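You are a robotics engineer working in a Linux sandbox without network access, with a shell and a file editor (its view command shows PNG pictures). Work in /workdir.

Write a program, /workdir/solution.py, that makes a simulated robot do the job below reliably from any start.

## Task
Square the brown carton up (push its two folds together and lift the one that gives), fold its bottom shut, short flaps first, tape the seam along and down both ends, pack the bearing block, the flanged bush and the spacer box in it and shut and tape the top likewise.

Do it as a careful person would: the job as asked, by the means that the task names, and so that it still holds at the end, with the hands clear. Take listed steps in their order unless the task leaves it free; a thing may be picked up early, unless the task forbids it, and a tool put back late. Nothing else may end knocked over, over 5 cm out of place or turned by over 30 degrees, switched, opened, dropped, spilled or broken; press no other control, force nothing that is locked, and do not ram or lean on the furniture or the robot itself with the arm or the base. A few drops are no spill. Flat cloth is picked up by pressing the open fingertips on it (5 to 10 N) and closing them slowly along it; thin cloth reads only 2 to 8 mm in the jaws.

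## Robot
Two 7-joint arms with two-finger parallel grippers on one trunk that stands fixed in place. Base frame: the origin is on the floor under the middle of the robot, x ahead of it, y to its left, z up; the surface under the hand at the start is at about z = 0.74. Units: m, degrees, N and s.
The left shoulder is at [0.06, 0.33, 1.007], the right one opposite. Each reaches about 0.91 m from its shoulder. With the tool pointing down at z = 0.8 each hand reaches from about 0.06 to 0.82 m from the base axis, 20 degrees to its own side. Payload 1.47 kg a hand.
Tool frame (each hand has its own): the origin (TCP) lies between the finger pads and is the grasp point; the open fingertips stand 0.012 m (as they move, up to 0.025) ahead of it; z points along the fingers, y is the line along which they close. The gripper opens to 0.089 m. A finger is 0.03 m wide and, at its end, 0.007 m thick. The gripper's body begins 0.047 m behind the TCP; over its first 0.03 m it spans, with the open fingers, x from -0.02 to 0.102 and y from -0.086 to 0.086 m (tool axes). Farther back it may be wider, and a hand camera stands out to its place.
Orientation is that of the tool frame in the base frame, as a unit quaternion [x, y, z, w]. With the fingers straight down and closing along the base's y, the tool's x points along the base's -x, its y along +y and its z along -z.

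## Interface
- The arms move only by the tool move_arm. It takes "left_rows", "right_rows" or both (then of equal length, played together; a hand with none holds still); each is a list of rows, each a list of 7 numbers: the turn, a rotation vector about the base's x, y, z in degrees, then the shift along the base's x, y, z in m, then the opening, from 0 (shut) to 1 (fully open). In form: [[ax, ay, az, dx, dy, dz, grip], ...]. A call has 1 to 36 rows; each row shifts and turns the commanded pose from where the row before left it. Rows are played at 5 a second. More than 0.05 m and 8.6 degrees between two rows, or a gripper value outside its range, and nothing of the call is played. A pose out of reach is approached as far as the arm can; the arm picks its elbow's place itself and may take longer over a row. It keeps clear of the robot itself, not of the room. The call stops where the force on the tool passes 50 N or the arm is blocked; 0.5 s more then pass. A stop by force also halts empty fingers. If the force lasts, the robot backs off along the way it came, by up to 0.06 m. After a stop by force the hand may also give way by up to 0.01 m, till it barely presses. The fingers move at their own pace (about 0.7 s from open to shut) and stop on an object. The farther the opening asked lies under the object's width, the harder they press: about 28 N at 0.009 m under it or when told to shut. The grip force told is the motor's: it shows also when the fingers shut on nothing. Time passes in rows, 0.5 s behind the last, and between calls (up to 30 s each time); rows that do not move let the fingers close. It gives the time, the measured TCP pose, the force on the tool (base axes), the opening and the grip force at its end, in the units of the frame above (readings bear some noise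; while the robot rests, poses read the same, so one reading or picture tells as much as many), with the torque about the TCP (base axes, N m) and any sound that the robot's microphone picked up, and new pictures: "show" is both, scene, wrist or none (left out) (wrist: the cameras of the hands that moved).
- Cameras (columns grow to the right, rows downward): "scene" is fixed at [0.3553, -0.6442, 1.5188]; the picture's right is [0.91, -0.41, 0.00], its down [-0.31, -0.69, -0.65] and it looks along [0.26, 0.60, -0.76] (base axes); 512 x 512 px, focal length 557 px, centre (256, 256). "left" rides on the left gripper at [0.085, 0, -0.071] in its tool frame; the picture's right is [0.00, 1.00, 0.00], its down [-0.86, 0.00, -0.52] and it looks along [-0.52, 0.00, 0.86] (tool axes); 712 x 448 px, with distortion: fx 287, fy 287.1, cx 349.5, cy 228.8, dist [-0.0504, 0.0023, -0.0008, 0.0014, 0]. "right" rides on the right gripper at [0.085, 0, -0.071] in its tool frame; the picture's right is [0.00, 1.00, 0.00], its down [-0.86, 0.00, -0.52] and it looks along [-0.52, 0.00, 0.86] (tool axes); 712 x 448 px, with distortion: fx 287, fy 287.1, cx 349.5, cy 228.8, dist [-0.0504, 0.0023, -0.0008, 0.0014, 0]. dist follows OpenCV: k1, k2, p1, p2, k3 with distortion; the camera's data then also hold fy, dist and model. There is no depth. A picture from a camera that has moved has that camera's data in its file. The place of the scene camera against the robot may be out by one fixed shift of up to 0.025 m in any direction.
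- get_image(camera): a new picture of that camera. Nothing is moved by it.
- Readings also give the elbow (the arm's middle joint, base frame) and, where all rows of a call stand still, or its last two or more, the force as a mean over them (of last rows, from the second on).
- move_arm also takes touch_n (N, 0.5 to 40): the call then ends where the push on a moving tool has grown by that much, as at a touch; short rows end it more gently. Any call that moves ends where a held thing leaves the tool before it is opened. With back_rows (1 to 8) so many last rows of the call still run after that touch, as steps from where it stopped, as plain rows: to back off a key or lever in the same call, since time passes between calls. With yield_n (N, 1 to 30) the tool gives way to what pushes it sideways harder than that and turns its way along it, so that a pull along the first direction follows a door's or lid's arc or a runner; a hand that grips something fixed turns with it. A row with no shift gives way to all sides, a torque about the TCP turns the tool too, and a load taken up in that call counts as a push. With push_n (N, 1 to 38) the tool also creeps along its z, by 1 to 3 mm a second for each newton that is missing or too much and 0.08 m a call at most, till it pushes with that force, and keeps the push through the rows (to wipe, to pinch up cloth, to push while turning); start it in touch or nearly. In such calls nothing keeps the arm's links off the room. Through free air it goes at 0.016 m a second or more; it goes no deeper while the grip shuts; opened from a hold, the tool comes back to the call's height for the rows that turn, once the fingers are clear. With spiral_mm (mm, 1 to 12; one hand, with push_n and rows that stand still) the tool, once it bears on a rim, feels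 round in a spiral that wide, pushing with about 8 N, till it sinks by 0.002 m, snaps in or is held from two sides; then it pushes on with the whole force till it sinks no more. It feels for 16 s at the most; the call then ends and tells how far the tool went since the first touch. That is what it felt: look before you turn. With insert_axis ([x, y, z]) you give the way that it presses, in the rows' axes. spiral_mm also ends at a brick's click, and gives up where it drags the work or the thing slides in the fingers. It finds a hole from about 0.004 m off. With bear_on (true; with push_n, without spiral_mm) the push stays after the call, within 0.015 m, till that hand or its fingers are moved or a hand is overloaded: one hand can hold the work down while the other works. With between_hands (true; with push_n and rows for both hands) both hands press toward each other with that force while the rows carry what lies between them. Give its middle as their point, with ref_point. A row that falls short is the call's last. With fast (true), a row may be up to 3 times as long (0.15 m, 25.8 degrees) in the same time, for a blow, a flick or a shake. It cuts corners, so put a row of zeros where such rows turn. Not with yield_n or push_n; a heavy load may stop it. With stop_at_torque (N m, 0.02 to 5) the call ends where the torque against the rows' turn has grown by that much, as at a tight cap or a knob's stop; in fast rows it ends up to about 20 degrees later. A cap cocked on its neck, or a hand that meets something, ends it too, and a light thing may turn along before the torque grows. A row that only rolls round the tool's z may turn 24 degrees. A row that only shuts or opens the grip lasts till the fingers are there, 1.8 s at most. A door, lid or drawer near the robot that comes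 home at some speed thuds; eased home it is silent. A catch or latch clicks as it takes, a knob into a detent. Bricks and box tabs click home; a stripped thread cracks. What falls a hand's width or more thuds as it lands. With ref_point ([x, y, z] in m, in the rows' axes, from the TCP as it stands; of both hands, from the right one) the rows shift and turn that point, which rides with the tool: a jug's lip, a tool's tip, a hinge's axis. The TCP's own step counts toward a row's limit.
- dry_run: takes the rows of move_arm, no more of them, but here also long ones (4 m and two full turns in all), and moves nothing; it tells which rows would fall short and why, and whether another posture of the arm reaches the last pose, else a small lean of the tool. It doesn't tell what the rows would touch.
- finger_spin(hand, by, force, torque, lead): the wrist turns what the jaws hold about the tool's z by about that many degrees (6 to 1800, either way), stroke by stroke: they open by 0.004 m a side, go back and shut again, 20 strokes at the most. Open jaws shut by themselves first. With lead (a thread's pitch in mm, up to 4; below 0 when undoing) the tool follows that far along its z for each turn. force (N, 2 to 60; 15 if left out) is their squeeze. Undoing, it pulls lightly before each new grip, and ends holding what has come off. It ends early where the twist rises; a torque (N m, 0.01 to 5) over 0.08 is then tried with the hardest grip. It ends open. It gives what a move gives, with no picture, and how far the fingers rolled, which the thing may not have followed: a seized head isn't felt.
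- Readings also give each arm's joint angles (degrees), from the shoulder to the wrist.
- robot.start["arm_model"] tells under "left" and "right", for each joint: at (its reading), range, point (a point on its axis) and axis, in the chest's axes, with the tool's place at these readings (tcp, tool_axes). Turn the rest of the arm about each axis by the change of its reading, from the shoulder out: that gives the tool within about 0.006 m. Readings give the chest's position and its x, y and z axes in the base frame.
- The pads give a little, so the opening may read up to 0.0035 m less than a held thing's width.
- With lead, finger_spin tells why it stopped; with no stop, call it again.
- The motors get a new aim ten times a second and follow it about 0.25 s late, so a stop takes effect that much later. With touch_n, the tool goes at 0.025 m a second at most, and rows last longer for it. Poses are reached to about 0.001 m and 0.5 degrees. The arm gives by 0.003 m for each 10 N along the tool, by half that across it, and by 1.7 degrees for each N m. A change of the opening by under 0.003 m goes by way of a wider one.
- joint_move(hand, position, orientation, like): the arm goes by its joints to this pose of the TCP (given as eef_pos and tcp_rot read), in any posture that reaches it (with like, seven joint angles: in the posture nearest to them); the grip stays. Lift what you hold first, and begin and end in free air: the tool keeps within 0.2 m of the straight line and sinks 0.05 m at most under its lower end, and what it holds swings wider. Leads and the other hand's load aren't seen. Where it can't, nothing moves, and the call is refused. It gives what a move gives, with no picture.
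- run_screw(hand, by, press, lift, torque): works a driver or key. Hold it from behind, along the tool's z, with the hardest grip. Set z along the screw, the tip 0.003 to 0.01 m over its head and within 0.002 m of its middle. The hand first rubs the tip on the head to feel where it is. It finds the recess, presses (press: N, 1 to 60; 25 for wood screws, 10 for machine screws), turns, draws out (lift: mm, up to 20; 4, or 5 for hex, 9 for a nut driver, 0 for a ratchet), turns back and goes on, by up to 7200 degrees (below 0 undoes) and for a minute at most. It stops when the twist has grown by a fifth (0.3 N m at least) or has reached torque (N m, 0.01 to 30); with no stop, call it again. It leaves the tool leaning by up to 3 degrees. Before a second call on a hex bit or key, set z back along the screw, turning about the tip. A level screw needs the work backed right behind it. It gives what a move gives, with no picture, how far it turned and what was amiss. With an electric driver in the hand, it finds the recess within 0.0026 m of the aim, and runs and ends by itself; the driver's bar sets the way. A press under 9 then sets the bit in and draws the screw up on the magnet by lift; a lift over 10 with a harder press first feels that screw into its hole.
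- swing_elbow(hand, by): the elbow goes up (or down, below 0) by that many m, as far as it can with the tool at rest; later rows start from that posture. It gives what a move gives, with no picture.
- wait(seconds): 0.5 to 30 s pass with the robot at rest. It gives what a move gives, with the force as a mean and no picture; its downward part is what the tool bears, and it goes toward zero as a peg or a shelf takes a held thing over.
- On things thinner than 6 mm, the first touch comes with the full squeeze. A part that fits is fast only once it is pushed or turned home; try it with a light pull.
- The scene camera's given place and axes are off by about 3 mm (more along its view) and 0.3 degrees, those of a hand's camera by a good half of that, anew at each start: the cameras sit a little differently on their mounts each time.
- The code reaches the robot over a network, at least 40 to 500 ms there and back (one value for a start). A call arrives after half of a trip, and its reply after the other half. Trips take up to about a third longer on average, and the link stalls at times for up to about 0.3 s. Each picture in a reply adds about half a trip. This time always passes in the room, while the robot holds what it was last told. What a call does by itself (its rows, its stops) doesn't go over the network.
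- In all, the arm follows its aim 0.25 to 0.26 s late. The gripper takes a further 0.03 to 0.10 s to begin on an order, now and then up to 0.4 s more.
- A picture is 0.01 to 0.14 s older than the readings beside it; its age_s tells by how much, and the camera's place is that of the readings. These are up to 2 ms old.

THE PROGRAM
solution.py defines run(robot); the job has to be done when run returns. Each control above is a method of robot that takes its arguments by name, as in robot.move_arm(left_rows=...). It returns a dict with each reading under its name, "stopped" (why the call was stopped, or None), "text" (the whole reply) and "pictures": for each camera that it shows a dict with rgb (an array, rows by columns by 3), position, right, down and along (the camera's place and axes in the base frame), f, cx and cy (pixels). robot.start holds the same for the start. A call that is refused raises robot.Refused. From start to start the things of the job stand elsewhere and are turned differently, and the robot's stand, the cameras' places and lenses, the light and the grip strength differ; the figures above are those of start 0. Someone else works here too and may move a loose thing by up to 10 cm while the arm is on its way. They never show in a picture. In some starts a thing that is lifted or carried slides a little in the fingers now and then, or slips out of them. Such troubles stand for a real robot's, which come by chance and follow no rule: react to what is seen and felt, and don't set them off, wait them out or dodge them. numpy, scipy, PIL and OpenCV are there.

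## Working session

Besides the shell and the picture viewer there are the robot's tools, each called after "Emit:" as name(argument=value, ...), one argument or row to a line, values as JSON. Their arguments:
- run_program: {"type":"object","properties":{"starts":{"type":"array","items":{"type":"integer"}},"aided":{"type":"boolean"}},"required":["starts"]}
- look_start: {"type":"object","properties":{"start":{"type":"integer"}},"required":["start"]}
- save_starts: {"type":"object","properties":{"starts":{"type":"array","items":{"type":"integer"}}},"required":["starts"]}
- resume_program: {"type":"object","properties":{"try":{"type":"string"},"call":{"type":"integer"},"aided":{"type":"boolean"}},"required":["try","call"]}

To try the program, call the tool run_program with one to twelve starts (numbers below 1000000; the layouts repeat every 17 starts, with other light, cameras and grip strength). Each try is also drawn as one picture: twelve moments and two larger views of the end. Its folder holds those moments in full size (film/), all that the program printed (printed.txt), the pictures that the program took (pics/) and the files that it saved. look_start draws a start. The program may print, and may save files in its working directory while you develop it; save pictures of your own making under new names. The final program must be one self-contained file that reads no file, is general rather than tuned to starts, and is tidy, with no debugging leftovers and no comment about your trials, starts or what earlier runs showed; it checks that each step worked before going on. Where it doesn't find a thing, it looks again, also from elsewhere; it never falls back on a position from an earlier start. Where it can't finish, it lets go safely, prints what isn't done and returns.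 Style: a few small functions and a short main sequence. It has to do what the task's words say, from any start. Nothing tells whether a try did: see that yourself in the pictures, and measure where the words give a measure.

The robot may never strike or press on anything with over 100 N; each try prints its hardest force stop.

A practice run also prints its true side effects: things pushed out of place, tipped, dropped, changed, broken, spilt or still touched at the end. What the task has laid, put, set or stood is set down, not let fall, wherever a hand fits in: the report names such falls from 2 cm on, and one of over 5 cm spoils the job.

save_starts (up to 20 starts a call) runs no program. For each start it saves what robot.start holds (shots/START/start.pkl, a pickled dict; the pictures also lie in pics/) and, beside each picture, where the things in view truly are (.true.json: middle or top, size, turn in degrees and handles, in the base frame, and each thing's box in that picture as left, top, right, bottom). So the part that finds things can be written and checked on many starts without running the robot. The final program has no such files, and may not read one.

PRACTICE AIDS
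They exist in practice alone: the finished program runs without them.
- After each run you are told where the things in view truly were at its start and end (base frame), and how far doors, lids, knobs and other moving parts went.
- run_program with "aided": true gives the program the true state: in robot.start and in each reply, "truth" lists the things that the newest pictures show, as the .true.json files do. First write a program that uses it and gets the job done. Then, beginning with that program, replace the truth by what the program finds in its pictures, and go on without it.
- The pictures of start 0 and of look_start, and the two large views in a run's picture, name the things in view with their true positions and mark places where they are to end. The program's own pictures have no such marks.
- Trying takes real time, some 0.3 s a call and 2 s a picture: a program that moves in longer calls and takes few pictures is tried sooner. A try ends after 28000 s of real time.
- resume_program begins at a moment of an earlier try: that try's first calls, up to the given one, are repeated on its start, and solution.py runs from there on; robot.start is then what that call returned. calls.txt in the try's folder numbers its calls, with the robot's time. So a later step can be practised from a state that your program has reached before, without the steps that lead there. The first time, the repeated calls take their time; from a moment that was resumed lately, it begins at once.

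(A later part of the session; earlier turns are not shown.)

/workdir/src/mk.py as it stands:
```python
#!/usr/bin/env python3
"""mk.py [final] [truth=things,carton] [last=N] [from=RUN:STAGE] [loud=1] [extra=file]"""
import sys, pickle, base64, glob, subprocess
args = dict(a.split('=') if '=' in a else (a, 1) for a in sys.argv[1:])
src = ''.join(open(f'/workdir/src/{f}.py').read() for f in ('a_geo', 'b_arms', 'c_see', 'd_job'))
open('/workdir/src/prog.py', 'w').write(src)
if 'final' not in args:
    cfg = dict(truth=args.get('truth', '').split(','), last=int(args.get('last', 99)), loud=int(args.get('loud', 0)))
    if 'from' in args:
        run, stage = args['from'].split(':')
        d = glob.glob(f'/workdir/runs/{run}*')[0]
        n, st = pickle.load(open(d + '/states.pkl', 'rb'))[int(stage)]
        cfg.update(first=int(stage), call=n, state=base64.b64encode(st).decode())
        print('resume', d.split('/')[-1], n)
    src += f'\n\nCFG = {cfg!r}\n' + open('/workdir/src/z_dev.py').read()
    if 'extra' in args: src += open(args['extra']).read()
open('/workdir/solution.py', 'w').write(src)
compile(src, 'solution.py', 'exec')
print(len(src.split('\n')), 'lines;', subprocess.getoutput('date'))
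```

```bash
cd /workdir && cat src/c_see.py
```

```text
# ---------------------------------------------------------------- seeing

def blurred(image, width):
    return cv2.GaussianBlur(np.float32(image), (0, 0), width)


def sample(image, pixels):
    return cv2.remap(image, np.float32(pixels.real), np.float32(pixels.imag), cv2.INTER_LINEAR)


def tints_of(rgb):
    """Each pixel's brightness, redness and blueness, as logarithms."""
    red, green, blue = cv2.split(np.log(blurred(rgb, 0.7) + 8))
    return np.dstack([green, red - green, blue - green])


def brown_of(picture):
    """The table's tints in a picture that it mostly fills; they take out a camera's colour cast."""
    return np.median(tints_of(picture["rgb"][120:280, 160:550]), axis=(0, 1))


class View:
    """A picture without distortion, its tints relative to the table's."""

    def __init__(self, picture, brown):
        lens = np.array([[picture["f"], 0, picture["cx"]], [0, picture["fy"], picture["cy"]], [0, 0, 1]])
        maps = cv2.initUndistortRectifyMap(lens, np.float64(picture["dist"]), None, lens, picture["rgb"].shape[1::-1], cv2.CV_32F)
        self.tints = tints_of(cv2.remap(picture["rgb"], *maps, cv2.INTER_CUBIC, borderMode=cv2.BORDER_REPLICATE)) - brown
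        self.matrix = lens @ [picture["right"], picture["down"], picture["along"]]
        self.eye = np.array(picture["position"])

    def pixels(self, points):
        """Where points show, as column + 1j * row."""
        u, v, depth = np.moveaxis((points - self.eye) @ self.matrix.T, -1, 0)
        return (u + 1j * v) / np.maximum(depth, 0.01)

    def outlines(self, colour, height, least, most):
        """The patches of a colour whose area is in these bounds, as x and y at this height over the table."""
        mask = cv2.morphologyEx(np.uint8(COLOURS[colour](*cv2.split(self.tints))), cv2.MORPH_OPEN, np.ones((2, 2)))
        for contour in cv2.findContours(mask, cv2.RETR_EXTERNAL, cv2.CHAIN_APPROX_NONE)[0]:
            rays = np.c_[contour[:, 0], np.ones(len(contour))] @ inv(self.matrix).T
            outline = np.float32(self.eye[:2] + rays[:, :2] * (self.eye[2] - TABLE - height) / np.maximum(-rays[:, 2:], 0.05))
            if least < cv2.contourArea(outline) < most:
                yield outline

    def support(self, pairs, blur):
        """How well the picture bears out an edge through each of these pairs of near points."""
        at, beside = np.moveaxis(self.pixels(pairs), -1, 0)
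        return (sample(self.edges(round(blur, 1)), at) @ [1, 1j] * np.conj(beside - at) / (beside - at + 1e-9)).real

    @lru_cache(8)
    def edges(self, blur):
        """How sharp an edge each pixel lies on, as a vector that turns twice as fast as the edge."""
        down, right = np.gradient(np.dstack([self.tints[..., 0], 3 * blurred(self.tints[..., 1:], 0.8)]), axis=(0, 1))
        edges = ((down - 1j * right) ** 2).sum(2)
        edges /= abs(edges) + blurred(abs(edges), 3) + 3e-4
        return blurred(np.dstack([edges.real, edges.imag]), blur)


class Model:
    """A thing's edges: those of flat panels, each given by three corners, and level rings (radius, z)."""

    def __init__(self, panels=(), rings=(), frame=pose()):
        self.frame, self.panels = frame, [placed(frame, corners) for corners in panels]
        sides = [side for a, b, c in self.panels for side in ((a, b), (a, c), (b, b + c - a), (c, b + c - a))]
        spacing = max([0.0] + [norm(b - a) for a, b in sides]) / 16
        lines = [np.linspace(a, b, int(norm(b - a) / spacing) + 3)[1:] for a, b in sides]
        round_it = np.linspace(0, 360, 41)
        lines += [placed(frame, np.c_[r * cos(round_it), r * sin(round_it), z + 0 * round_it]) for r, z in rings]
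        self.pairs = np.vstack([np.stack([line, line + np.gradient(line, axis=0) / 10], 1)[:-1] for line in lines])

    def seen_from(self, eye):
        pairs = self.pairs
        for a, b, c in self.panels:
            u, v, far = ((pairs[:, 0] - eye) @ np.linalg.pinv([b - a, c - a, a - eye])).T
            pairs = pairs[(far < 1.015) | (np.minimum(u, v) < 0) | (np.maximum(u, v) > far)]
        return pairs

    def fit(self, views, guess, reach, twist, grain):
        """Shifts and turns the guess in its xy plane, in ever finer steps. Gives the best score and its pose."""
        for grain, angle in (grain, 3.0), (grain / 2.7, 1.1), (grain / 8, 0.4):
            count = int(reach / grain)
            grid = grain * np.mgrid[-count:count + 1, -count:count + 1].reshape(2, -1).T @ guess[:3, :2].T
            turned = [guess @ turn(degrees) for degrees in np.arange(-twist, twist + 0.1, angle)]
            scores = 0
            for view in views:
                eye = placed(inv(guess), view.eye)
                pairs, blur = self.seen_from(eye), 0.5 + 100 * grain / norm(eye)
                scores += np.array([view.support(placed(frame, pairs) + grid[:, None, None], blur).mean(1) for frame in turned])
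            best = np.unravel_index(scores.argmax(), scores.shape)
            guess, reach, twist = pose(grid[best[1]]) @ turned[best[0]], 1.6 * grain, min(twist, 1.6 * angle)
        return scores[best] / len(views), guess


def panel(frame, half, height):
    """A panel that stands on the frame's x axis."""
    return placed(frame, np.array([[-half, 0, 0], [half, 0, 0], [-half, 0, height]]))


def box(x, y, low, high, frame=pose()):
    """The four walls and the lid of a box that reaches x and y from its middle."""
    walls = [panel(frame @ turn(90 * quarter) @ shift(0, b, low), a, high - low) for quarter, (a, b) in enumerate(2 * [(x, y), (y, x)])]
    return walls + [panel(frame @ shift(0, y, high) @ turn(90, X), x, 2 * y)]


def hinge(carton, yaw):
    """A flap's hinge, y pointing outward: yaw 0 and 180 are the short flaps, 90 and 270 the long ones."""
    return carton @ turn(yaw) @ (shift(0, WIDTH, LONG_WALL) if yaw % 180 else shift(0, LENGTH, SHORT_WALL))


def flap_panel(yaw, angle):
    return panel(hinge(pose(), yaw) @ turn(angle, X) @ shift(y=BOARD / 2), LENGTH if yaw % 180 else WIDTH, FLAP)


def carton_model(shape, floor):
    """The carton with its middle at the origin, on a table at z = floor."""
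    if shape == FLAT:
        return Model([panel(shift(0, -0.05, 0.01) @ turn(90, X), LONG_WALL + FLAP, far) for far in (0.2, -0.152)])
    if shape == LYING:
        return Model(box(LONG_WALL + FLAP, LENGTH, floor, -floor, pose(axes=[X, Y - 0.08 * UP, UP])))
    if shape == ON_END:
        return Model(box(WIDTH + 0.002, 0.088, floor, -floor, shift(y=0.036)))
    if shape == TAPED:
        return Model(box(WIDTH + 0.002, LENGTH + 0.001, floor, LID) + box(0.024, LENGTH, floor, LID)[4:])
    return Model(box(WIDTH + 0.002, LENGTH + 0.002, floor, 0.049)[:4] + list(map(flap_panel, (0, 90, 180, 270), shape)))


def tape_shows(views, carton):
    """Whether the lid is redder all along its seam than beside it."""
    seam = placed(carton, np.array([[[x, y, LID] for y in np.linspace(-0.085, 0.085, 7)] for x in (0, -0.05, 0.05)]))
    redness = np.array([sample(blurred(view.tints[..., 1], 1.5), view.pixels(seam)) for view in views])
    return (redness[:, 0] - redness[:, 1:].max(1)).max(0).min() > 0.07


def find_carton(views, shape, guess, wide):
    """The carton's pose, if it has this shape."""
    reach, twist = (0.22, 60) if wide else (0.125, 21)
    score, found = carton_model(shape, TABLE - guess[2, 3]).fit(views, guess, reach, twist, 0.008)
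    return found if score > 0.21 and (shape != TAPED or tape_shows(views, found)) else None


COLOURS = {"wood": lambda bright, red, blue: (bright > -0.6) & (abs(red) < 0.08) & (abs(blue) < 0.15),
           "white": lambda bright, red, blue: (bright > -0.2) & (red < -0.07) & (red > -0.35) & (blue > 0.16),
           "blue": lambda bright, red, blue: (red < -0.42) & (blue > 0.55),
           "brass": lambda bright, red, blue: (blue + red < -0.17) & (red < 0.15),
           "red": lambda bright, red, blue: (red > 0.4) & (blue > 0)}


def find_room(views):
    """The x of the table's near edge, and that of the leaflet's foot."""
    def nearest(colour):
        outlines = [outline for view in views for outline in view.outlines(colour, 0, 0.02, np.inf)]
        points = np.vstack([[[1.0, 0]]] + outlines)
        return points[abs(points[:, 1]) < 0.25, 0]
    edge, foot = nearest("wood").min(), nearest("white")
    return edge, foot[foot > min(edge + 0.2, 0.99)].min()


# The gun's frame has its origin on top of the roll's hub and its x axis along the handle.
GUN = "tape gun"
HANDLE = shift(-0.124, -0.027, -0.024)
ROLL = [(0.0135, 0.004), (0.0375, -0.001), (0.0545, -0.001)]
BUSH = [(0.0165, 0.03), (0.0115, 0.03), (0.023, 0.005)]


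def gun_on_edge(height, pitch, roll):
    frame = shift(z=height) @ turn(-pitch, Y) @ turn(roll, X) @ inv(HANDLE)
    return Model(box(0.064, 0.011, -0.015, 0.015, HANDLE), [(0.0545, -0.001), (0.0545, -0.049)], frame), 180, None


def brick(width, height):
    return Model(box(0.035, width / 2, 0, height)), 90, (width, 0.07)


# Each thing's colour, with the height and the area at which it shows, and the ways in which the thing
# can lie: its model, how far it can be turned, and its width for fingers that close along y and along x.
THINGS = {GUN: ("red", 0.05, 0.0045, [(Model(box(0.064, 0.01, -0.006, 0.014, HANDLE), ROLL, shift(z=0.053)), 90, None),
                                      gun_on_edge(0.018, 6.4, 90), gun_on_edge(0.034, 21.7, -90)]),
          "flanged bush": ("brass", 0.015, 0.0012, [(Model(rings=BUSH), 0, (0.033, 0.033)),
                                                    (Model((), BUSH, shift(0, 0.015, 0.023) @ turn(104, X)), 180, (0.03, 1))]),
          "bearing block": ("blue", 0.02, 0.003, [brick(0.04, 0.026), brick(0.026, 0.04)]),
          "spacer box": ("white", 0.025, 0.003, [brick(0.045, 0.03), brick(0.03, 0.045)])}


def find(views, name):
    """A thing's place and its widths: the best fit at any patch of its colour."""
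    colour, height, area, ways = THINGS[name]
    best, found = 0.35, None
    for view in views:
        for outline in view.outlines(colour, height, area / 3, area * 2.5):
            (x, y), _ = cv2.minEnclosingCircle(outline)
            for model, twist, widths in ways if 0.28 < x < 0.95 and abs(y) < 0.75 else ():
                score, place = model.fit([view], shift(x, y, TABLE), 0.017, twist, 0.004)
                if score > best:
                    best, found = score, (place @ model.frame if name == GUN else place, widths)
    return found


def gun_in_hand(view, expected):
    """Where the gun is, if it has slid or swung between the fingers."""
    score, place = Model((), ROLL, turn(-90, X)).fit([view], expected @ turn(90, X), 0.025, 15, 0.002)
    need(score > 0.15, "the tape gun does not sit in the hand as it should")
    return place @ turn(-90, X)
```

```bash
cd /workdir && sed -n 1,330p src/d_job.py
```

```text
# ---------------------------------------------------------------- the work place

# Each part's place along the carton's seam, the side of the hand's camera there
# and the lean of the tool, which keeps the gripper off the end walls.
PARTS = {"flanged bush": (0.0, -1, 13), "bearing block": (-0.058, 1, -20), "spacer box": (0.058, -1, -20)}


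class Job:
    """The arms, the work place, and where and how each thing was last seen."""

    def __init__(self, robot):
        self.arms, self.seen, self.widths = Arms(robot), {}, {}
        self.work = self.carton = self.shape = self.gun_home = None

    def spot(self, views, name):
        found = find(views, name)
        if found:
            self.seen[name], self.widths[name] = found
        return bool(found)


def overview(side, x=0.5, y=0.25):
    return watching([x, side * y - 0.05, 1.2], [x + 0.06, side * y - 0.05, TABLE])


def locate(job, hand, name):
    """Looks for a thing from where the hand is, then from one high place after the other."""
    places = [(0.5, 0.3), (0.6, 0.45), (0.42, 0.5), (0.6, 0.2), (0.52, 0.1)]
    while not job.spot(job.arms.look(hand), name):
        need(places, f"the {name} is not to be seen")
        job.arms.go(hand, overview(SIDE[hand], *places.pop(0)), grip=1)


def survey(job):
    for hand, side in SIDE.items():
        job.arms.reposture(hand, overview(side))
    views = job.arms.look(*SIDE)
    for name in THINGS:
        if not job.spot(views, name):
            locate(job, "left" if name in PARTS else "right", name)
    edge, foot = find_room(views)
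    job.work = shift(min(foot - 0.19, max(0.56, edge + 0.125)), max(0.0, job.seen[GUN][1, 3] + 0.39), TABLE)


def see_carton(job, shape, expected):
    """Brings both hands up beside the work place and finds the carton, which must have this shape."""
    middle = job.work[:3, 3]
    for again, (x, y, z) in enumerate([(0, 0.27, 0.45), (0.05, 0.33, 0.49)]):
        rest = {hand: [watching(middle + [x, y * side, z], middle + [-0.04, 0, 0.08])] for hand, side in SIDE.items()}
        job.arms.move(rest, grip=1)
        for hand in SIDE:
            job.arms.reposture(hand, *rest[hand])
        found = find_carton(job.arms.look(*SIDE), shape, expected, again or shape == FLAT)
        if found is not None:
            job.carton, job.shape = found, shape
            return
    raise Trouble("the carton does not look as it should")


def check_placed(job, shape, place):
    see_carton(job, shape, place)
    need(apart(job.carton, place) < 0.03 and abs(step(job.carton, place)[2]) < 7, "the carton did not follow the hand")


def pick(job, hand, name, grasp):
    """Grips a thing where a last look from just above finds it; grasp() gives the tool pose and the width."""
    arms = job.arms
    for _ in range(6):
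        hover = above(grasp()[0], 0.11)
        arms.go(hand, above(hover, max(0, arms.goal[hand][2, 3] - hover[2, 3]) / 2), hover, grip=1)
        locate(job, hand, name)
        tool, width = grasp()
        if apart(arms.goal[hand], above(tool, 0.11)) > 0.025:
            continue
        opening = min(1, (width + 0.026) / JAWS)
        arms.go(hand, above(tool, 0.05), grip=opening)
        if not arms.go(hand, tool, touch_n=6):
            arms.go(hand, grip=0)
            if abs(arms.width(hand) - width) < 0.005:
                arms.loads[hand] = tool
                return tool
            arms.go(hand, grip=opening)
        arms.go(hand, above(tool, 0.11))
    raise Trouble(f"the {name} could not be gripped")


def on_part(place, lean):
    return place @ shift(z=0.019 + 0.012 * abs(sin(lean))) @ aim([sin(lean), 0, -cos(lean)], X) @ shift(z=-0.014)


def part_grasp(job, name, leans, quarters):
    """The easiest tool pose that grips a part, and the part's width there."""
    for lean in leans:
        grips = [(on_part(job.seen[name] @ turn(90 * k), lean), job.widths[name][k % 2]) for k in quarters]
        grips = [(tool, width) for tool, width in grips if width < JAWS and in_reach(tool) and in_reach(above(tool, 0.11))]
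        if grips:
            return min(grips, key=lambda grip: (grip[1], abs(wrist(grip[0])[3] + 15)))
    raise Trouble(f"the {name} is out of reach")


def handy(job, name, place):
    """Whether a part that lies there is out of the carton's way and can be gripped for packing."""
    x, y, _ = step(job.work, place)[3:]
    lifted = [above(on_part(place @ turn(yaw), PARTS[name][2]), 0.16) for yaw in (0, 180)]
    return x < 0.1 and y > 0.32 and any(map(in_reach, lifted))


def park(job, name):
    """Sets a part down on a free spot to the left of the work place."""
    tool = pick(job, "left", name, lambda: part_grasp(job, name, (0, 15, 30, 45), range(4)))
    place = job.seen[name]
    held = inv(place) @ tool

    def cost(spot):
        crowding = sum(max(0, 0.11 - apart(spot, job.seen[other])) for other in PARTS if other != name)
        fit = handy(job, name, shift(0.015) @ spot) and in_reach(above(spot @ held, 0.11))
        return apart(spot, place) + abs(step(spot, place)[2]) / 1000 + 20 * crowding + 10 * (not fit)

    spot = min((job.work @ shift(x, y) @ turn(heading(place) + yaw) for x in np.linspace(-0.06, 0.08, 8)
                for y in (0.36, 0.42, 0.48) for yaw in range(-90, 91, 30)), key=cost)
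    job.arms.go("left", above(tool, 0.04), above(spot @ held, 0.04))
    job.arms.set_down("left", spot @ held)
    job.seen[name] = spot
    job.arms.go("left", above(spot @ held, 0.11))


def make_room(job):
    for name in sorted(PARTS, key=lambda name: -job.seen[name][1, 3]):
        if not handy(job, name, job.seen[name]):
            park(job, name)


# ---------------------------------------------------------------- erecting and turning the carton

def drag_flat(job):
    """Slides the flat carton to the work place under the open fingers."""
    see_carton(job, FLAT, job.work)
    arms, flat = job.arms, job.carton
    press = shift(0, -0.085, 0.0205) @ aim(-UP, X)
    arms.go("right", above(flat @ press, 0.1), above(flat @ press, 0.012))
    arms.go("right", flat @ press, speed=0.03)
    arms.go("right", *[between(flat, job.work, share) @ press for share in np.linspace(0, 1, 12)], speed=0.06)
    arms.go("right", above(job.work @ press, 0.05))
    check_placed(job, FLAT, job.work)


def at_fold(side, y, z, lean):
    return fingertips(y, z, side * lean, -side, 0.6)


def squaring(side, angle):
    """The left hand bars the lower fold; the right one leads the other along its arc."""
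    if side < 0:
        return at_fold(side, 0.002 - LENGTH - 0.148 * cos(angle), BOARD + 0.148 * sin(angle), np.interp(angle, [10, 90], [16, 0]))
    lean = np.interp(angle, [20, 50, 110], [6, 18, 66])
    z = 0.03 * sin(lean) + np.interp(angle, [20, 40, 110], [-0.001, 0.001, 0.004])
    return at_fold(side, LENGTH + (BOARD * (1 - cos(angle)) - max(0, z - 0.007) * cos(angle)) / sin(angle), z, lean)


def locking(angle, off=0.0):
    """The left fingertips on the short bottom flap of the lying carton."""
    radius = np.interp(angle, [0, 90], [0.062, 0.047])
    return (shift(-SHORT_WALL, LENGTH, 0.08) @ turn(angle) @ shift(-radius, BOARD + off + 0.005)
            @ turn(np.interp(angle, [0, 90], [5, 25]) - angle) @ aim([0, -sin(66), -cos(66)], -Y) @ shift(z=-0.0245))


def square_up(job):
    """Pushes the folds together, lifts the upper one and folds a short flap in to brace the carton."""
    arms, work, flat = job.arms, job.work, job.carton

    def beside(side, gap, height=0.0):
        y, z, lean = (LENGTH, 0.0015, 6) if side > 0 else (-0.245, 0.0075, 16)
        return at_fold(side, y + side * gap, z + height, lean)

    arms.both(lambda side, height: flat @ beside(side, 0.015, height), [0.1, 0.01], grip=0.6)
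    arms.both(lambda side, gap: flat @ beside(side, gap), [0.015, 0], speed=0.03)
    arms.both(lambda side, share: between(flat, work, share) @ beside(side, 0), np.linspace(0, 1, 10), speed=0.05)
    arms.go("right", *[work @ at_fold(-1, y, z, 16) for y, z in ((-0.24, 0.014), (-0.235, 0.018), (-0.23, 0.02))], speed=0.015)
    arms.go("right", work @ squaring(-1, 15), speed=0.05)
    arms.both(lambda side, angle: work @ squaring(side, angle), [*range(15, 109, 3), *range(105, 89, -3)])
    arms.go("right", work @ shift(0, -0.003, -0.006) @ squaring(-1, 90), speed=0.03, settle=True)
    need(arms.force("right")[2] > 6, "the carton did not rise")
    arms.go("left", shift(0, 0.03, 0.03) @ arms.goal["left"], work @ locking(0, 0.02), grip=0)
    arms.go("left", *[work @ locking(angle) for angle in range(0, 101, 4)], speed=0.05)
    arms.go("left", *[work @ locking(angle, 0.005) for angle in range(80, 0, -15)], work @ locking(0, 0.06))
    arms.go("right", shift(0, -0.01, 0.02) @ arms.goal["right"], speed=0.03)
    see_carton(job, LYING, work @ shift(0, -0.004, WIDTH + BOARD))


def carry(job, yaw, roll, shape, height):
    """Clamps the carton between the hands, rolls it about their line and stands it on the work place.

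    With yaw 0 the hands are on its short walls, with 90 on its long ones; height is that of its middle at the end.
    """
    arms, start, end = job.arms, job.carton @ turn(-yaw), above(job.work, height)

    def clamp(side, share, gap, lift=0.0, start=start):
        return (above(between(start, end, share), lift) @ turn(roll * (share - 0.5), Y)
                @ fingertips(side * ((WIDTH if yaw else LENGTH) + gap), 0, side * 55, -side, 0.25))

    for hand, side in SIDE.items():
        arms.reposture(hand, clamp(side, 0, 0.13, 0.3, job.work), ELBOW_OUT)
    arms.both(lambda side, lift: clamp(side, 0, 0.07, lift), [0.11], grip=0.25)
    need(not arms.both(lambda side, gap: clamp(side, 0, gap), [0.02], touch_n=10), "something is in the way")
    arms.both(lambda side, gap: clamp(side, 0, gap), [-0.0015], speed=0.03, settle=True)
    need((arms.force("left") - arms.force("right")) @ start[:3, 1] > 6, "the hands did not get hold of the carton")
    arms.both(lambda side, share: clamp(side, share, -0.0015, 0.025 + 0.035 * sin(2 * roll * share)), np.linspace(0, 1, 19), speed=0.1)
    arms.both(lambda side, gap: clamp(side, 1, gap), [-0.0015, -0.0015, 0.012], speed=0.03)
    arms.both(lambda side, lift: clamp(side, 1, 0.04 + lift / 2, lift), [0, 0.1])
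    see_carton(job, shape, end @ turn(yaw))


def swivel(job, for_taping, aside=0.0):
    """Slides the standing carton round by a long flap, till its seam runs across or nearly ahead."""
    arms, start = job.arms, job.carton
    end = job.work @ shift(0, -aside, start[2, 3] - TABLE) @ turn(for_taping * np.interp(job.work[0, 3], [0.48, 0.56], [58, 68]))
    pinch = shift(-WIDTH - BOARD / 2, 0, LONG_WALL + 0.065) @ aim(-UP, -Y)
    arms.go("right", above(start @ pinch, 0.06), grip=0.4)
    need(not arms.go("right", start @ pinch, touch_n=8), "something is in the way")
    arms.go("right", grip=0)
    arms.go("right", *[between(start, end, share) @ pinch for share in np.linspace(0, 1, 18)])
    arms.go("right", grip=0.3)
    arms.go("right", above(end @ pinch, 0.07))
    check_placed(job, job.shape, end)


# ---------------------------------------------------------------- folding the flaps

def folding(angle, lean=25, lift=None):
    """Shut fingertips on the free edge of a flap that is folded in by angle, from its hinge."""
    slope = max(angle, 90 - lean)
    lift = np.interp(angle, [30, 60], [-0.004, 0]) if lift is None else lift
    return fingertips(BOARD * cos(angle) - FLAP * sin(angle) + 0.015 * sin(slope),
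                      BOARD * sin(angle) + FLAP * cos(angle) - 0.015 * cos(slope) + lift, lean, 1, 0)


def crease(arms, hand, flap, end, start=0, away=0.1):
    """Folds a flap in from the angle start to the angle end and lets it spring back."""
    if not start:
        arms.go(hand, flap @ folding(0, lift=0.05), flap @ folding(0, lift=0.008), grip=0)
    arms.go(hand, *[flap @ folding(angle) for angle in range(start, 91, 6)], speed=0.06, settle=True)
    need(arms.force(hand)[2] > 1, "a flap was not under the fingers")
    arms.go(hand, *[flap @ folding(angle) for angle in np.linspace(90, end, 5)], speed=0.06)
    arms.go(hand, *[flap @ folding(angle, lift=0) for angle in range(end, 35, -15)], flap @ folding(10, lift=0.05),
            flap @ shift(y=away) @ folding(0, lift=0.07))


def fold_short_flaps(job):
    for hand, yaw in ("left", 0), ("right", 180):
        crease(job.arms, hand, hinge(job.carton, yaw), 118)
    see_carton(job, HALF_SHUT, job.carton)


def fold_long_flaps(job):
    """The open left hand holds both short flaps down till the first long flap lies over them."""
    arms, carton = job.arms, job.carton
    first = hinge(carton, 90)

    def straddle(z, x=0.025):
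        return carton @ shift(x, 0, z + 0.0126) @ aim(-UP, X)

    def leaning(angle):
        return first @ folding(angle, np.interp(angle, [0, 50, 80, 90], [30, 50, 50, 25]))

    arms.go("right", first @ folding(0, 30, 0.05), first @ folding(0, 30, 0.008), grip=0)
    arms.go("left", straddle(0.17), straddle(0.135), grip=1)
    need(not arms.go("left", straddle(0.0465), touch_n=15), "something is in the way")
    arms.go("right", *map(leaning, range(0, 81, 5)), speed=0.05)
    arms.go("left", straddle(0.16), straddle(0.18, 0.125))
    arms.go("right", *map(leaning, range(82, 91, 2)))
    crease(arms, "right", first, 95, start=90)
    crease(arms, "left", hinge(carton, 270), 95, away=0.02)
    see_carton(job, FOLDED, carton)


# ---------------------------------------------------------------- taping

GUN_GRIP = shift(-0.092, -0.027, -0.022) @ aim([1, 0, -1], X)
ROLLER = shift(0.103, -0.0585, -0.024)
CORNER = 0.02


def on_seam(way):
    """The roller's middle, the carton's normal and the gun's tilt, this far along the tape's way."""
    slope = np.sign(way) * np.interp(abs(way), [LENGTH, LENGTH + CORNER], [0, 90])
    normal = np.array([0, sin(slope), cos(slope)])
    edge = [0, np.clip(way, -LENGTH, LENGTH), LONG_WALL - max(0, abs(way) - LENGTH - CORNER)]
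    return edge + 0.0155 * normal, normal, np.interp(way, [0, LENGTH], [0, 52])


class Roller:
    """Runs the held gun's roller over the carton with an even push."""

    def __init__(self, arms, carton):
        self.arms, self.carton, self.grip = arms, carton, inv(ROLLER) @ GUN_GRIP
        self.way, self.offset = -0.172, np.zeros(3)
        arms.go("right", self.tool([0, -0.13, 0.085], 0), self.tool([0, -0.125, 0], 0), settle=True)
        self.weight = arms.force("right")
        gun = gun_in_hand(*arms.look("right"), arms.at("right") @ inv(GUN_GRIP))
        self.grip = inv(gun @ ROLLER) @ arms.at("right")

    def tool(self, middle, tilt):
        return self.carton @ pose(middle) @ aim(-X, [0, -sin(tilt), -cos(tilt)]) @ self.grip

    @staticmethod
    def push(way):
        return np.interp(way, [-0.127, -0.115, -0.1, -0.09, 0, 0.09, 0.1, 0.115, 0.127],
                         [5.4, 2.5, 2, 8, 8.5, 6.8, 2.5, 2.5, 5.6])

    def pressing(self, way, tilt=None):
        """The tool pose that gives the wanted push, seeing that the arm and the grip yield."""
        middle, normal, usual = on_seam(way)
        tilt = usual if tilt is None else tilt
        force = self.push(way) * normal - np.cross(normal, X)
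        lever = middle - (inv(self.carton) @ self.tool(middle, tilt))[:3, 3]
        return self.tool(middle + self.offset - 0.00075 * force - 0.036 * np.cross(np.cross(lever, force), lever), tilt)

    def roll(self, *stations):
        """Rolls on from station to station, setting the push right at each. Tells how often the tape ripped off."""
        ripped = self.arms.heard.count("rip")
        for way in stations:
            _, normal, tilt = on_seam(way)
            give = 0.00075 + 0.0014 * (normal @ [0, cos(tilt), -sin(tilt)]) ** 2
            for _ in range(8):
                ways = np.linspace(self.way, way, int((way - self.way) / 0.004) + 1)
                self.arms.go("right", *map(self.pressing, ways), speed=0.04, settle=True)
                self.way = way
                excess = (self.arms.force("right") - self.weight) @ self.carton[:3, :3] @ normal - self.push(way)
                self.offset += 0.8 * give * excess * normal
                if abs(excess) < 0.2 * self.push(way) - 0.4:
```

```bash
cd /workdir && sed -n 331,800p src/d_job.py; cat src/z_dev.py; cat mk.py; cat t8.py; cat off.py
```

```text
                    break
            else:
                raise Trouble("the roller does not bear on the carton")
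        return self.arms.heard.count("rip") - ripped

    def cut(self):
        """Tips the blade into the tape and takes the gun away."""
        snapped = self.arms.heard.count("snap")
        for tilt in range(44, 29, -4):
            self.arms.go("right", self.pressing(self.way, tilt), speed=0.04)
            if self.arms.heard.count("snap") > snapped:
                break
        self.arms.go("right", self.tool([0, 0.135, 0], tilt), self.tool([0, 0.14, 0.1], tilt), speed=0.08)
        return self.arms.heard.count("snap") > snapped


def gun_grasp(job):
    """The tool pose that grips the gun, and the handle's width. A gun that stands on edge is laid flat first."""
    gun = job.seen[GUN]
    if gun[2, 2] < 0.5:
        hub = shift(*gun[:2, 3], TABLE) @ aim(UP, np.cross(UP, gun[:3, 2]))
        way = [hub @ shift(0, y, z) @ aim(-UP, X) for y, z in ((-0.04, 0.2), (-0.04, 0.1), (0.055, 0.135), (0.055, 0.2))]
        job.arms.go("right", *way[:2], grip=0)
        job.arms.go("right", *way[2:], speed=0.04)
        job.seen[GUN] = hub @ shift(0, 0.11, 0.053)
    return job.seen[GUN] @ GUN_GRIP, 0.022


def bear_down(arms, tool, push):
    """Lowers the left hand from this pose till it pushes down with about that force."""
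    for _ in range(5):
        arms.go("left", tool, speed=0.04, settle=True)
        missing = push - arms.force("left")[2]
        if abs(missing) < 2.5:
            return
        tool = above(tool, -np.clip(0.0006 * missing, -0.004, 0.004))
    raise Trouble("the flaps do not lie where they should")


def tape(job):
    """The left hand holds the long flaps shut, first ahead of the gun and then beside it."""
    arms, carton = job.arms, job.carton

    def ahead(height, grip, x=0.0):
        return carton @ shift(x) @ fingertips(0.08, LID + height, 30, 1, grip)

    def beside(height, x=0.063):
        return carton @ shift(y=-0.02) @ turn(-90) @ fingertips(x, LID + height, 35, 1, 1)

    arms.go("left", ahead(0.12, 1), ahead(0.06, 1), grip=1)
    arms.go("left", ahead(0, 1), speed=0.06)
    arms.go("left", ahead(-0.006, 0.5), speed=0.03, grip=0.5)
    bear_down(arms, ahead(-0.011, 0.5), 17)
    tool = pick(job, "right", GUN, lambda: gun_grasp(job))
    job.gun_home = arms.loads["right"] = tool if job.gun_home is None else job.gun_home
    arms.go("right", above(tool, 0.055), above(tool, 0.055) @ turn(-30 - heading(job.seen[GUN]), tool[2, :3]), speed=0.12)
    roller = Roller(arms, carton)
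    up, along = roller.roll(-0.172, -0.155, -0.138, -0.127), roller.roll(-0.09, -0.07, -0.045, -0.02, 0)
    arms.go("left", ahead(0.02, 0.5), speed=0.04)
    arms.go("left", ahead(0.03, 1, 0.1), beside(0.03, 0.1), beside(0.01), grip=1)
    bear_down(arms, beside(-0.011), 16)
    onward, down = roller.roll(0, 0.025, 0.05, 0.07, 0.09), roller.roll(0.13, 0.15, 0.172)
    cut = roller.cut()
    arms.go("right", above(job.gun_home, 0.3))
    arms.set_down("right", job.gun_home)
    arms.move({"left": [beside(0.08)], "right": [above(job.gun_home, 0.15)]})
    job.seen[GUN], job.gun_home = job.gun_home @ inv(GUN_GRIP), None
    see_carton(job, TAPED, carton)
    need(up and along and onward and down and cut, "the tape did not run off the roll all the way")


# ---------------------------------------------------------------- packing

def in_carton(job, name):
    x, y, _ = placed(inv(job.carton), job.seen[name][:3, 3])
    return abs(x) < WIDTH and abs(y) < LENGTH


def pack(job, name):
    arms, (along, camera, lean) = job.arms, PARTS[name]

    def grasp():
        need(handy(job, name, job.seen[name]), f"the {name} has strayed")
        return part_grasp(job, name, [lean], (0, 2))

    if not in_carton(job, name):
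        if not handy(job, name, job.seen[name]):
            swivel(job, False, aside=0.12)
            park(job, name)
            swivel(job, False)
        tool = pick(job, "left", name, grasp)
        slot = job.carton @ shift(0, along, 0.006 - LID) @ turn(90 * camera)
        inside = on_part(slot, lean)
        turned = pose(tool[:3, 3], inside[:3, :3])
        arms.go("left", above(tool, 0.04), above(turned, 0.06), above(turned, 0.21), above(inside, 0.21), speed=0.15)
        need(not arms.go("left", above(inside, 0.04), touch_n=8), "something is in the way")
        arms.set_down("left", inside, 0.04)
        job.seen[name] = slot
        arms.go("left", above(inside, 0.2))
        job.spot(arms.look("left"), name)
    see_carton(job, OPEN, job.carton)
    need(in_carton(job, name), f"the {name} is not in the carton")


# ---------------------------------------------------------------- the job

STEPS = [("find the things", survey),
         ("make room", make_room),
         ("bring the carton to the work place", drag_flat),
         ("square it up", square_up),
         ("stand it bottom up", carry, 0, 90, BRACED, LONG_WALL + FLAP),
         ("fold the short bottom flaps", fold_short_flaps),
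         ("turn it for taping", swivel, True),
         ("fold the long bottom flaps", fold_long_flaps),
         ("tape the bottom", tape),
         ("set it straight", carry, 90, 0, TAPED, LONG_WALL + FLAP),
         ("tip it on its end", carry, 90, 90, ON_END, LENGTH + BOARD),
         ("stand it on its bottom", carry, 90, 90, OPEN, LID),
         ("turn it for packing", swivel, False),
         *[(f"pack the {name}", pack, name) for name in PARTS],
         ("fold the short top flaps", fold_short_flaps),
         ("turn it for taping again", swivel, True),
         ("fold the long top flaps", fold_long_flaps),
         ("tape the top", tape)]


def let_go(arms):
    """Puts back what the hands carry and lifts them clear."""
    for hand in "right", "left":
        with suppress(Trouble, arms.robot.Refused):
            arms.go(hand, grip=0 if hand in arms.loads else max(0.3, arms.grip[hand]))
            arms.go(hand, above(arms.goal[hand], np.clip(1.1 - arms.goal[hand][2, 3], 0.05, 0.22)), speed=0.1)
            if hand in arms.loads:
                home = arms.loads[hand]
                arms.go(hand, above(home, 0.28))
                arms.set_down(hand, home, 0.06)
                arms.go(hand, above(home, 0.2))


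def attempt(job, do, *arguments):
    """Tries a step up to five times, looking at the carton anew each time. Gives the trouble that remains."""
    for again in range(5):
        try:
            if again and job.shape:
                see_carton(job, job.shape, job.carton)
            do(job, *arguments)
            return None
        except (Trouble, job.arms.robot.Refused) as error:
            trouble = error
            let_go(job.arms)
    return trouble


def run(robot):
    job = Job(robot)
    for index, (_, *task) in enumerate(STEPS):
        trouble = attempt(job, *task)
        if trouble:
            print(f"Stopped: {trouble}. Not done:", "; ".join(name for name, *_ in STEPS[index:]))
            return
    print("The carton is packed, shut and taped.")


# ================================================================ DEV
import pickle, sys, base64, traceback, time as _time
np.set_printoptions(precision=4, suppress=True, linewidth=200)
FL = ["left bottom flap", "right bottom flap", "front bottom flap", "back bottom flap", "left top flap", "right top flap", "front top flap", "back top flap"]
LIM = np.array([[-175, 175], [-116, 118], [-175, 175], [-3, 181], [-175, 175], [-95, 178], [-175, 175]])


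class Spy:
    def __init__(s, robot):
        s.r, s.start, s.Refused, s.n, s.truth, s.t, s.looks, s.arms = robot, robot.start, robot.Refused, CFG.get("call", 0), {}, robot.start.get("time", 0), [], None
        s.log = open("log.txt", "w")

    def where(s):
        fs = [f for f in traceback.extract_stack() if f.name not in ("move", "play", "go", "both", "call", "where", "look", "reposture", "attempt", "traced", "<lambda>", "<listcomp>")]
        return "/".join(f"{f.name}:{f.lineno}" for f in fs[-2:] if f.name != "run")

    def __getattr__(s, name):
        def call(**kw):
            s.n += 1
            r = getattr(s.r, name)(**kw)
            s.t = r.get("time") or s.t
            t = r.get("truth")
            for x in ((t["things"] if isinstance(t, dict) else t) if t else []):
                s.truth[x["name"]] = dict(x, t=s.t, n=s.n)
            line = f"{s.n} t={s.t:.0f} {name[:5]} {s.where()}"
            flag = ""
            if "left_eef_pos" in r:
                for h in SIDE:
                    if h + "_rows" in kw or kw.get("hand") == h or norm(r[h + "_force"]) > 3:
                        T = pose(r[h + "_eef_pos"], Rotation.from_quat(r[h + "_tcp_rot"]).as_matrix())
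                        e = step(s.arms.goal[h], T) * (name == "move_arm" and not r["stopped"])
                        F = np.array(r.get(h + "_mean force", r[h + "_force"]))
                        q = np.array(r[h + "_joint angles"])
                        line += f" |{h[0]} p={np.round(T[:3, 3], 3).tolist()} e={np.round(e[3:] * 1000).astype(int).tolist()},{norm(e[:3]):.0f} F={F.round(1).tolist()} w={r[h + '_width'] * 1000:.1f}/{r[h + '_finger_force']:.1f} J={np.round(q).astype(int).tolist()}".replace(", ", ",")
                        if norm(e[3:]) > 0.005 + 0.001 * norm(F) and not r["stopped"] or norm(e[:3]) > 5: flag += " ERR"
                        if np.minimum(q - LIM[:, 0], LIM[:, 1] - q).min() < 6: flag += " LIM"
                        if norm(F) > 28: flag += " FORCE"
                hd = r["text"].partition("heard: ")[2].partition("\n")[0]
                if hd: line += " heard " + hd
                if hd.replace("rip", "").replace("snap", "").strip(", "): flag += " SOUND"
                if r["stopped"]:
                    line += " STOP " + r["stopped"][11:70]
                    if "as was asked" not in r["stopped"] and ("left the tool" not in r["stopped"] or any(h + " hand" in r["stopped"] for h in s.arms.loads)): flag += " STOP"
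            if "out of reach" in r["text"]: flag += " ERR"
            if "ERR" in flag and not r["stopped"]: flag += " TEXT " + repr([l for l in r["text"].split("\n") if not l.startswith(("left_", "right_", "chest", "time"))])[:300]
            s.log.write(line + flag + "\n"); s.log.flush()
            for p in (r.get("pictures") or {}).values(): p["n"] = s.n
            return r
        return call

    def fresh(s):
        return {k: x for k, x in s.truth.items() if x["n"] >= s.n - 1}

    def state(s):
        T = s.fresh()
        g = lambda n: f"{T['brown carton ' + n]['now']:.0f}" if "brown carton " + n in T else "?"
        return " ".join(["walls", g("left wall"), g("right wall"), g("back wall"), "bot"] + [g(n) for n in FL[:4]] + ["top"] + [g(n) for n in FL[4:]])


_print = print
def print(*a):
    _print(*a)
    SPY.log.write(" ".join(map(str, a)) + "\n"); SPY.log.flush()


def true_carton(T, shape, guess):
    if shape == "flat":
        if "brown carton" in T:
            c = T["brown carton"]
            return shift(*c["centre"][:2], TABLE) @ turn(c["yaw"] + 90), 0
        a, b = np.array(T["brown carton left bottom flap"]["pivot"]), np.array(T["brown carton back bottom flap"]["pivot"])
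        ax = np.array(T["brown carton left wall"]["axis"])
        return shift(*a[:2], TABLE) @ aim(UP, -ax) @ shift(0.047, -0.025), 0
    loc = {"brown carton": [0, 0, -0.07675], "brown carton back wall": [0, 0, 0.07675], "brown carton left wall": [0, 0.10175, 0], "brown carton right wall": [0, -0.10175, 0]}
    P, Q = [], []
    for n, x in T.items():
        if n in loc:
            P.append(loc[n]); Q.append(x["centre"])
        elif n.endswith("flap") and n.startswith("brown"):
            w, e = n.split()[2:4]
            s = 1 if e == "top" else -1
            P.append({"left": [s * .047, .1, 0], "right": [s * .047, -.1, 0], "front": [s * .0505, 0, -.075], "back": [s * .0505, 0, .075]}[w]); Q.append(x["pivot"])
    P, Q = np.array(P), np.array(Q)
    R = Rotation.align_vectors(Q - Q.mean(0), P - P.mean(0))[0].as_matrix()
    c = Q.mean(0) - R @ P.mean(0)
    axes = np.c_[R, -R].T
    return shift(c[0], c[1], guess[2, 3]) @ aim(UP, axes[np.argmax(axes @ guess[:3, 0])]), (round(c[2] - guess[2, 3], 4), round(np.degrees(np.arccos(min(1, axes[:, 2].max()))), 1))


def true_thing(T, name):
    x = T.get("red tape gun" if name == "tape gun" else name)
    if x is None: return None
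    if name == "tape gun": return pose(x["centre"]) @ turn(x["yaw"]) @ shift(0.035, 0.011, 0.024)
    return shift(*x["centre"][:2], TABLE) @ turn(0 if "bush" in name else x["yaw"])


def fmt(T):
    return "None" if T is None else f"({T[0, 3]:.3f},{T[1, 3]:.3f},{heading(T):.1f})"


def dif(A, B, sym=360):
    if A is None or B is None: return "n/a"
    D = inv(A) @ B
    return f"[{D[0, 3] * 1000:.1f},{D[1, 3] * 1000:.1f},{(heading(D) + sym / 2) % sym - sym / 2:.1f}]"


_find, _find_carton, _fit, _vinit, _gih, _roll = find, find_carton, Model.fit, View.__init__, gun_in_hand, Roller.roll
SC = []
def log(*a): SPY.log.write(" ".join(map(str, a)).replace("np.float64", "") + "\n"); SPY.log.flush()
def fit(*a):
    r = _fit(*a); SC.append(round(float(r[0]), 2)); return r
def vinit(self, picture, brown):
    _vinit(self, picture, brown); self.n = picture["n"]
def roll(self, *a):
    r = _roll(self, *a); log("  rolled", a[-1], "rips", r, "offset", (self.offset * 1000).round(1)); return r
Model.fit, View.__init__, Roller.roll = fit, vinit, roll
def gun_in_hand(view, e):
    g = _gih(view, e); log("  inhand", ((inv(e @ ROLLER) @ g @ ROLLER)[:3, 3] * 1000).round(1), step(e, g)[:3].round(1), SC[-1]); return g


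def find(views, name):
    SC.clear()
    v = _find(views, name)
    t = true_thing(SPY.fresh(), name)
    SPY.looks.append(dict(kind=name, n=SPY.n, ns=[w.n for w in views], truth=SPY.fresh(), got=v))
    log("  see", SPY.n, name, "true", fmt(t), "vis", fmt(v and v[0]), v and v[1], dif(t, v and v[0], 180), sorted(SC)[::-1][:3])
    return v


def find_carton(views, shape, guess, wide):
    v = _find_carton(views, shape, guess, wide)
    try:
        t, extra = true_carton(SPY.fresh(), shape, guess)
    except Exception:
        t, extra = None, ""
    SPY.looks.append(dict(kind="carton", shape=shape, guess=guess, n=SPY.n, ns=[w.n for w in views], truth=SPY.fresh(), true=t, got=v))
    log(f"  carton {SPY.n} {shape}: score {SC[-1]} off plan {dif(guess, v)}", f"err {dif(t, v)} {extra} {SPY.state()}" if t is not None else "")
    return v


def peek(*cams):
    for cam in cams:
        SPY.get_image(camera=cam)
    print("  peek", SPY.n, SPY.state())


def run(robot):
    global SPY
    SPY = Spy(robot)
    if "state" in CFG:
        job, arms = Job.__new__(Job), Arms.__new__(Arms)
        job.__dict__, arms.__dict__ = pickle.loads(base64.b64decode(CFG["state"]))
        job.arms, arms.robot = arms, SPY
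    else:
        job = Job(SPY)
    SPY.arms = job.arms
    states = {}
    def keep(i):
        a = {k: v for k, v in job.arms.__dict__.items() if k != "robot"}
        a["reply"] = {k: v for k, v in a["reply"].items() if k not in ("pictures", "truth")}
        states[i] = (SPY.n, pickle.dumps(({k: v for k, v in job.__dict__.items() if k != "arms"}, a)))
    def traced(job, do, *a):
        try:
            do(job, *a)
        except (Trouble, robot.Refused) as e:
            print("TROUBLE", SPY.n, STEPS[i][0], repr(e)[:160], [f"{f.name}:{f.lineno}" for f in traceback.extract_tb(e.__traceback__)][1:3])
            raise
    try:
        for i in range(CFG.get("first", 0), min(len(STEPS), CFG.get("last", 99) + 1)):
            keep(i)
            log(f"S{i} {STEPS[i][0]} call {SPY.n} t={SPY.t:.0f}" + (f" work {fmt(job.work)}" if i == 1 else ""))
            e = attempt(job, traced, *STEPS[i][1:])
            if e:
                print("GAVE UP", i, STEPS[i][0], e); break
        else:
            keep(i + 1)
            print(f"DONE call {SPY.n} t={SPY.t:.0f}")
    except Exception:
        print(traceback.format_exc()[-900:])
    pickle.dump(states, open("states.pkl", "wb")); pickle.dump(SPY.looks, open("looks.pkl", "wb"))cat: mk.py: No such file or directory
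cat: t8.py: No such file or directory
cat: off.py: No such file or directory
```

```bash
cd /workdir/src && cat mk.py; cat t8.py; cat off.py; cat chk.py; cat sub.py; cat ../dev/sm.sh; cat ../dev/lg.sh
```

```text
#!/usr/bin/env python3
"""mk.py [final] [truth=things,carton] [last=N] [from=RUN:STAGE] [loud=1] [extra=file]"""
import sys, pickle, base64, glob, subprocess
args = dict(a.split('=') if '=' in a else (a, 1) for a in sys.argv[1:])
src = ''.join(open(f'/workdir/src/{f}.py').read() for f in ('a_geo', 'b_arms', 'c_see', 'd_job'))
open('/workdir/src/prog.py', 'w').write(src)
if 'final' not in args:
    cfg = dict(truth=args.get('truth', '').split(','), last=int(args.get('last', 99)), loud=int(args.get('loud', 0)))
    if 'from' in args:
        run, stage = args['from'].split(':')
        d = glob.glob(f'/workdir/runs/{run}*')[0]
        n, st = pickle.load(open(d + '/states.pkl', 'rb'))[int(stage)]
        cfg.update(first=int(stage), call=n, state=base64.b64encode(st).decode())
        print('resume', d.split('/')[-1], n)
    src += f'\n\nCFG = {cfg!r}\n' + open('/workdir/src/z_dev.py').read()
    if 'extra' in args: src += open(args['extra']).read()
open('/workdir/solution.py', 'w').write(src)
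compile(src, 'solution.py', 'exec')
print(len(src.split('\n')), 'lines;', subprocess.getoutput('date'))
from off import *
for L in list(looks('042_start26', ['tape gun']))[:9]:
    r = find(L['pics'], GUN); print(L['n'], r and (fmt(r[0]), r[0][2, 2:].round(2), r[0][2, 1].round(2)), end='; ')
print()
for run in sorted(glob.glob('/workdir/runs/042*')):
    run = run.split('/')[-1]
    if run.endswith('26'): continue
    print(run[-2:], *[dif(true_thing(L['truth'], GUN), (find(L['pics'], GUN) or [None])[0]) + dif(true_thing(L['truth'], GUN), L['got'] and L['got'][0]) for L in list(looks(run, [GUN]))[1:2]], end='; ')
print()
lay = pickle.load(open('lay.pkl', 'rb'))
class A:
    def go(s, *a, **k): pass
    set_down = go
def pick(job, hand, name, grasp): return grasp()[0]
for k, (T, work) in sorted(lay.items()):
    job = Job.__new__(Job); job.arms, job.work = A(), work
    job.seen = {n: true_thing(T, n) for n in PARTS}; job.widths = {n: THINGS[n][3][0][2] for n in PARTS}
    make_room(job)
    ok = [in_reach(above(pose(part_grasp(job, n, [PARTS[n][2]], (0, 2))[0][:3, 3], on_part(turn(90 * PARTS[n][1]), PARTS[n][2])[:3, :3]), 0.21)) and handy(job, n, job.seen[n]) for n in PARTS]
    print(k, *[fmt(job.seen[n]) for n in PARTS], all(ok), round(min(apart(job.seen[a], job.seen[b]) for a in PARTS for b in PARTS if a < b), 2))
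"""offline helpers"""
import sys, glob, pickle, json, re, numpy as np, cv2, importlib, subprocess
from PIL import Image
src = ''.join(open(f'/workdir/src/{f}.py').read() for f in ('a_geo', 'b_arms', 'c_see', 'd_job'))
exec(src)
dev = open('/workdir/src/z_dev.py').read()
exec(dev[dev.index('def true_carton'):dev.index('_find, _find_carton')])
np.set_printoptions(precision=3, suppress=True, linewidth=200)
def load(f):
    p = json.load(open(f[:-4] + '.json')); p['rgb'] = np.array(Image.open(f).convert('RGB')); p['file'] = f; return p
def looks(run, kinds=None):
    d = glob.glob(f'/workdir/runs/{run}*')[0]
    calls = [int(l.split()[0]) for l in open(d + '/log.txt') if re.match(r'\d+ t=\d+ get_i', l)]
    files = sorted(glob.glob(d + '/pics/*.png'), key=lambda f: int(f.split('/')[-1].split('_')[0]))
    fs = dict(zip(calls[::-1], files[::-1]))
    first = sorted(x for x in glob.glob('/workdir/runs/*_' + d.split('_')[-1]) if glob.glob(x + '/pics/005_left.png') and glob.glob(x + '/log.txt'))[0]
    brown = {h: brown_of(load(glob.glob(f'{first}/pics/00[56]_{h}.png')[0])) for h in SIDE}
    for L in pickle.load(open(d + '/looks.pkl', 'rb')):
        if kinds and L['kind'] not in kinds: continue
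        ns = L.get('ns') or list(range(L['n'] - L['k'] + 1, L['n'] + 1))
        if any(n not in fs for n in ns): continue
        ps = [load(fs[n]) for n in ns]
        yield dict(L, run=d.split('/')[-1], raw=ps, pics=[View(p, brown[p['file'][:-4].split('_')[-1]]) for p in ps], brown=[brown[p['file'][:-4].split('_')[-1]] for p in ps])
def save(im, f='/workdir/v/a.png'): Image.fromarray(np.uint8(np.clip(im, 0, 255))).save(f)
def sheet(ims, nc, scale=1.0):
    ims = [cv2.resize(np.uint8(np.clip(i, 0, 255)), None, fx=scale, fy=scale, interpolation=cv2.INTER_AREA) for i in ims]
    ims += [ims[0] * 0] * (-len(ims) % nc)
    save(np.vstack([np.hstack(ims[i:i + nc]) for i in range(0, len(ims), nc)]))
def rgb_of(L, k):
    t = L['pics'][k].tints + L['brown'][k]
    return np.ascontiguousarray(np.clip(np.exp(np.dstack([t[..., 0] + t[..., 1], t[..., 0], t[..., 0] + t[..., 2]])) - 8, 0, 255).astype(np.uint8))
def norm_look(L):
    sh, g, t = L['shape'], L['guess'], L['true']
    if 'across' in sh: sh, g, t = sh.split()[0], g @ turn(90), t @ turn(90)
    if sh == 'open' and g[2, 3] > 0.85: sh = 'locked'
    if sh == 'on end' and L['run'] < '036': g, t = g @ turn(90), t @ turn(90)
    return dict(open=OPEN, locked=BRACED, folded=FOLDED, shut=TAPED, **{'half shut': HALF_SHUT}).get(sh, sh), g, t
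import ast,builtins,sys
t=ast.parse(open('/workdir/src/prog.py').read())
d=set(dir(builtins)); used=set()
for n in ast.walk(t):
    if isinstance(n,(ast.FunctionDef,ast.ClassDef)): d.add(n.name)
    elif isinstance(n,ast.arg): d.add(n.arg)
    elif isinstance(n,ast.alias): d.add(n.asname or n.name)
    elif isinstance(n,ast.ExceptHandler) and n.name: d.add(n.name)
    elif isinstance(n,ast.Name): (used if isinstance(n.ctx,ast.Load) else d).add(n.id)
    elif isinstance(n,ast.Attribute): used.add('.'+n.attr)
print('undefined',[u for u in used-d if u[0]!='.'],'unused',[x for x in d-set(dir(builtins))-used if '.'+x not in used])
def sub(f, a, b, n=1):
    s = open(f).read(); assert s.count(a) == n, (f, a, s.count(a)); open(f, 'w').write(s.replace(a, b))
def cut(f, a, b, new):
    s = open(f).read(); i = s.index(a); j = s.index(b, i); open(f, 'w').write(s[:i] + new + s[j:])
#!/bin/bash
# sm.sh RUN : flags and scores of each try
for d in /workdir/runs/$1*; do f=$d/log.txt
echo "== $(basename $d) $(grep -o 'work ([^)]*)' $f) minscore $(grep '  carton' $f | grep -o 'score [0-9.]*' | sort | head -2 | cut -c7- | xargs) rips $(grep rolled $f | awk '{print $4}' | xargs) $(grep -h inhand $f | sed 's/\] \[.*\]/]/' | xargs) LIM $(grep -c LIM $f)"
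grep -h "ERR\|FORCE\|SOUND\| STOP$\|vis None\|plan n/a" $f | sed 's/ J=[^ ]*//g; s/ move_//' | cut -c1-${2:-230} | head -${3:-6}
done
#!/bin/bash
# lg.sh RUN from to [nojoints]
f=$(ls -d /workdir/runs/$1* | head -1)/log.txt
awk -v a=$2 -v b=$3 '$1+0>=a && $1+0<=b' $f | sed 's/ move_//' | if [ -n "$4" ]; then sed 's/ J=[^ ]*//g'; else cat; fi
```

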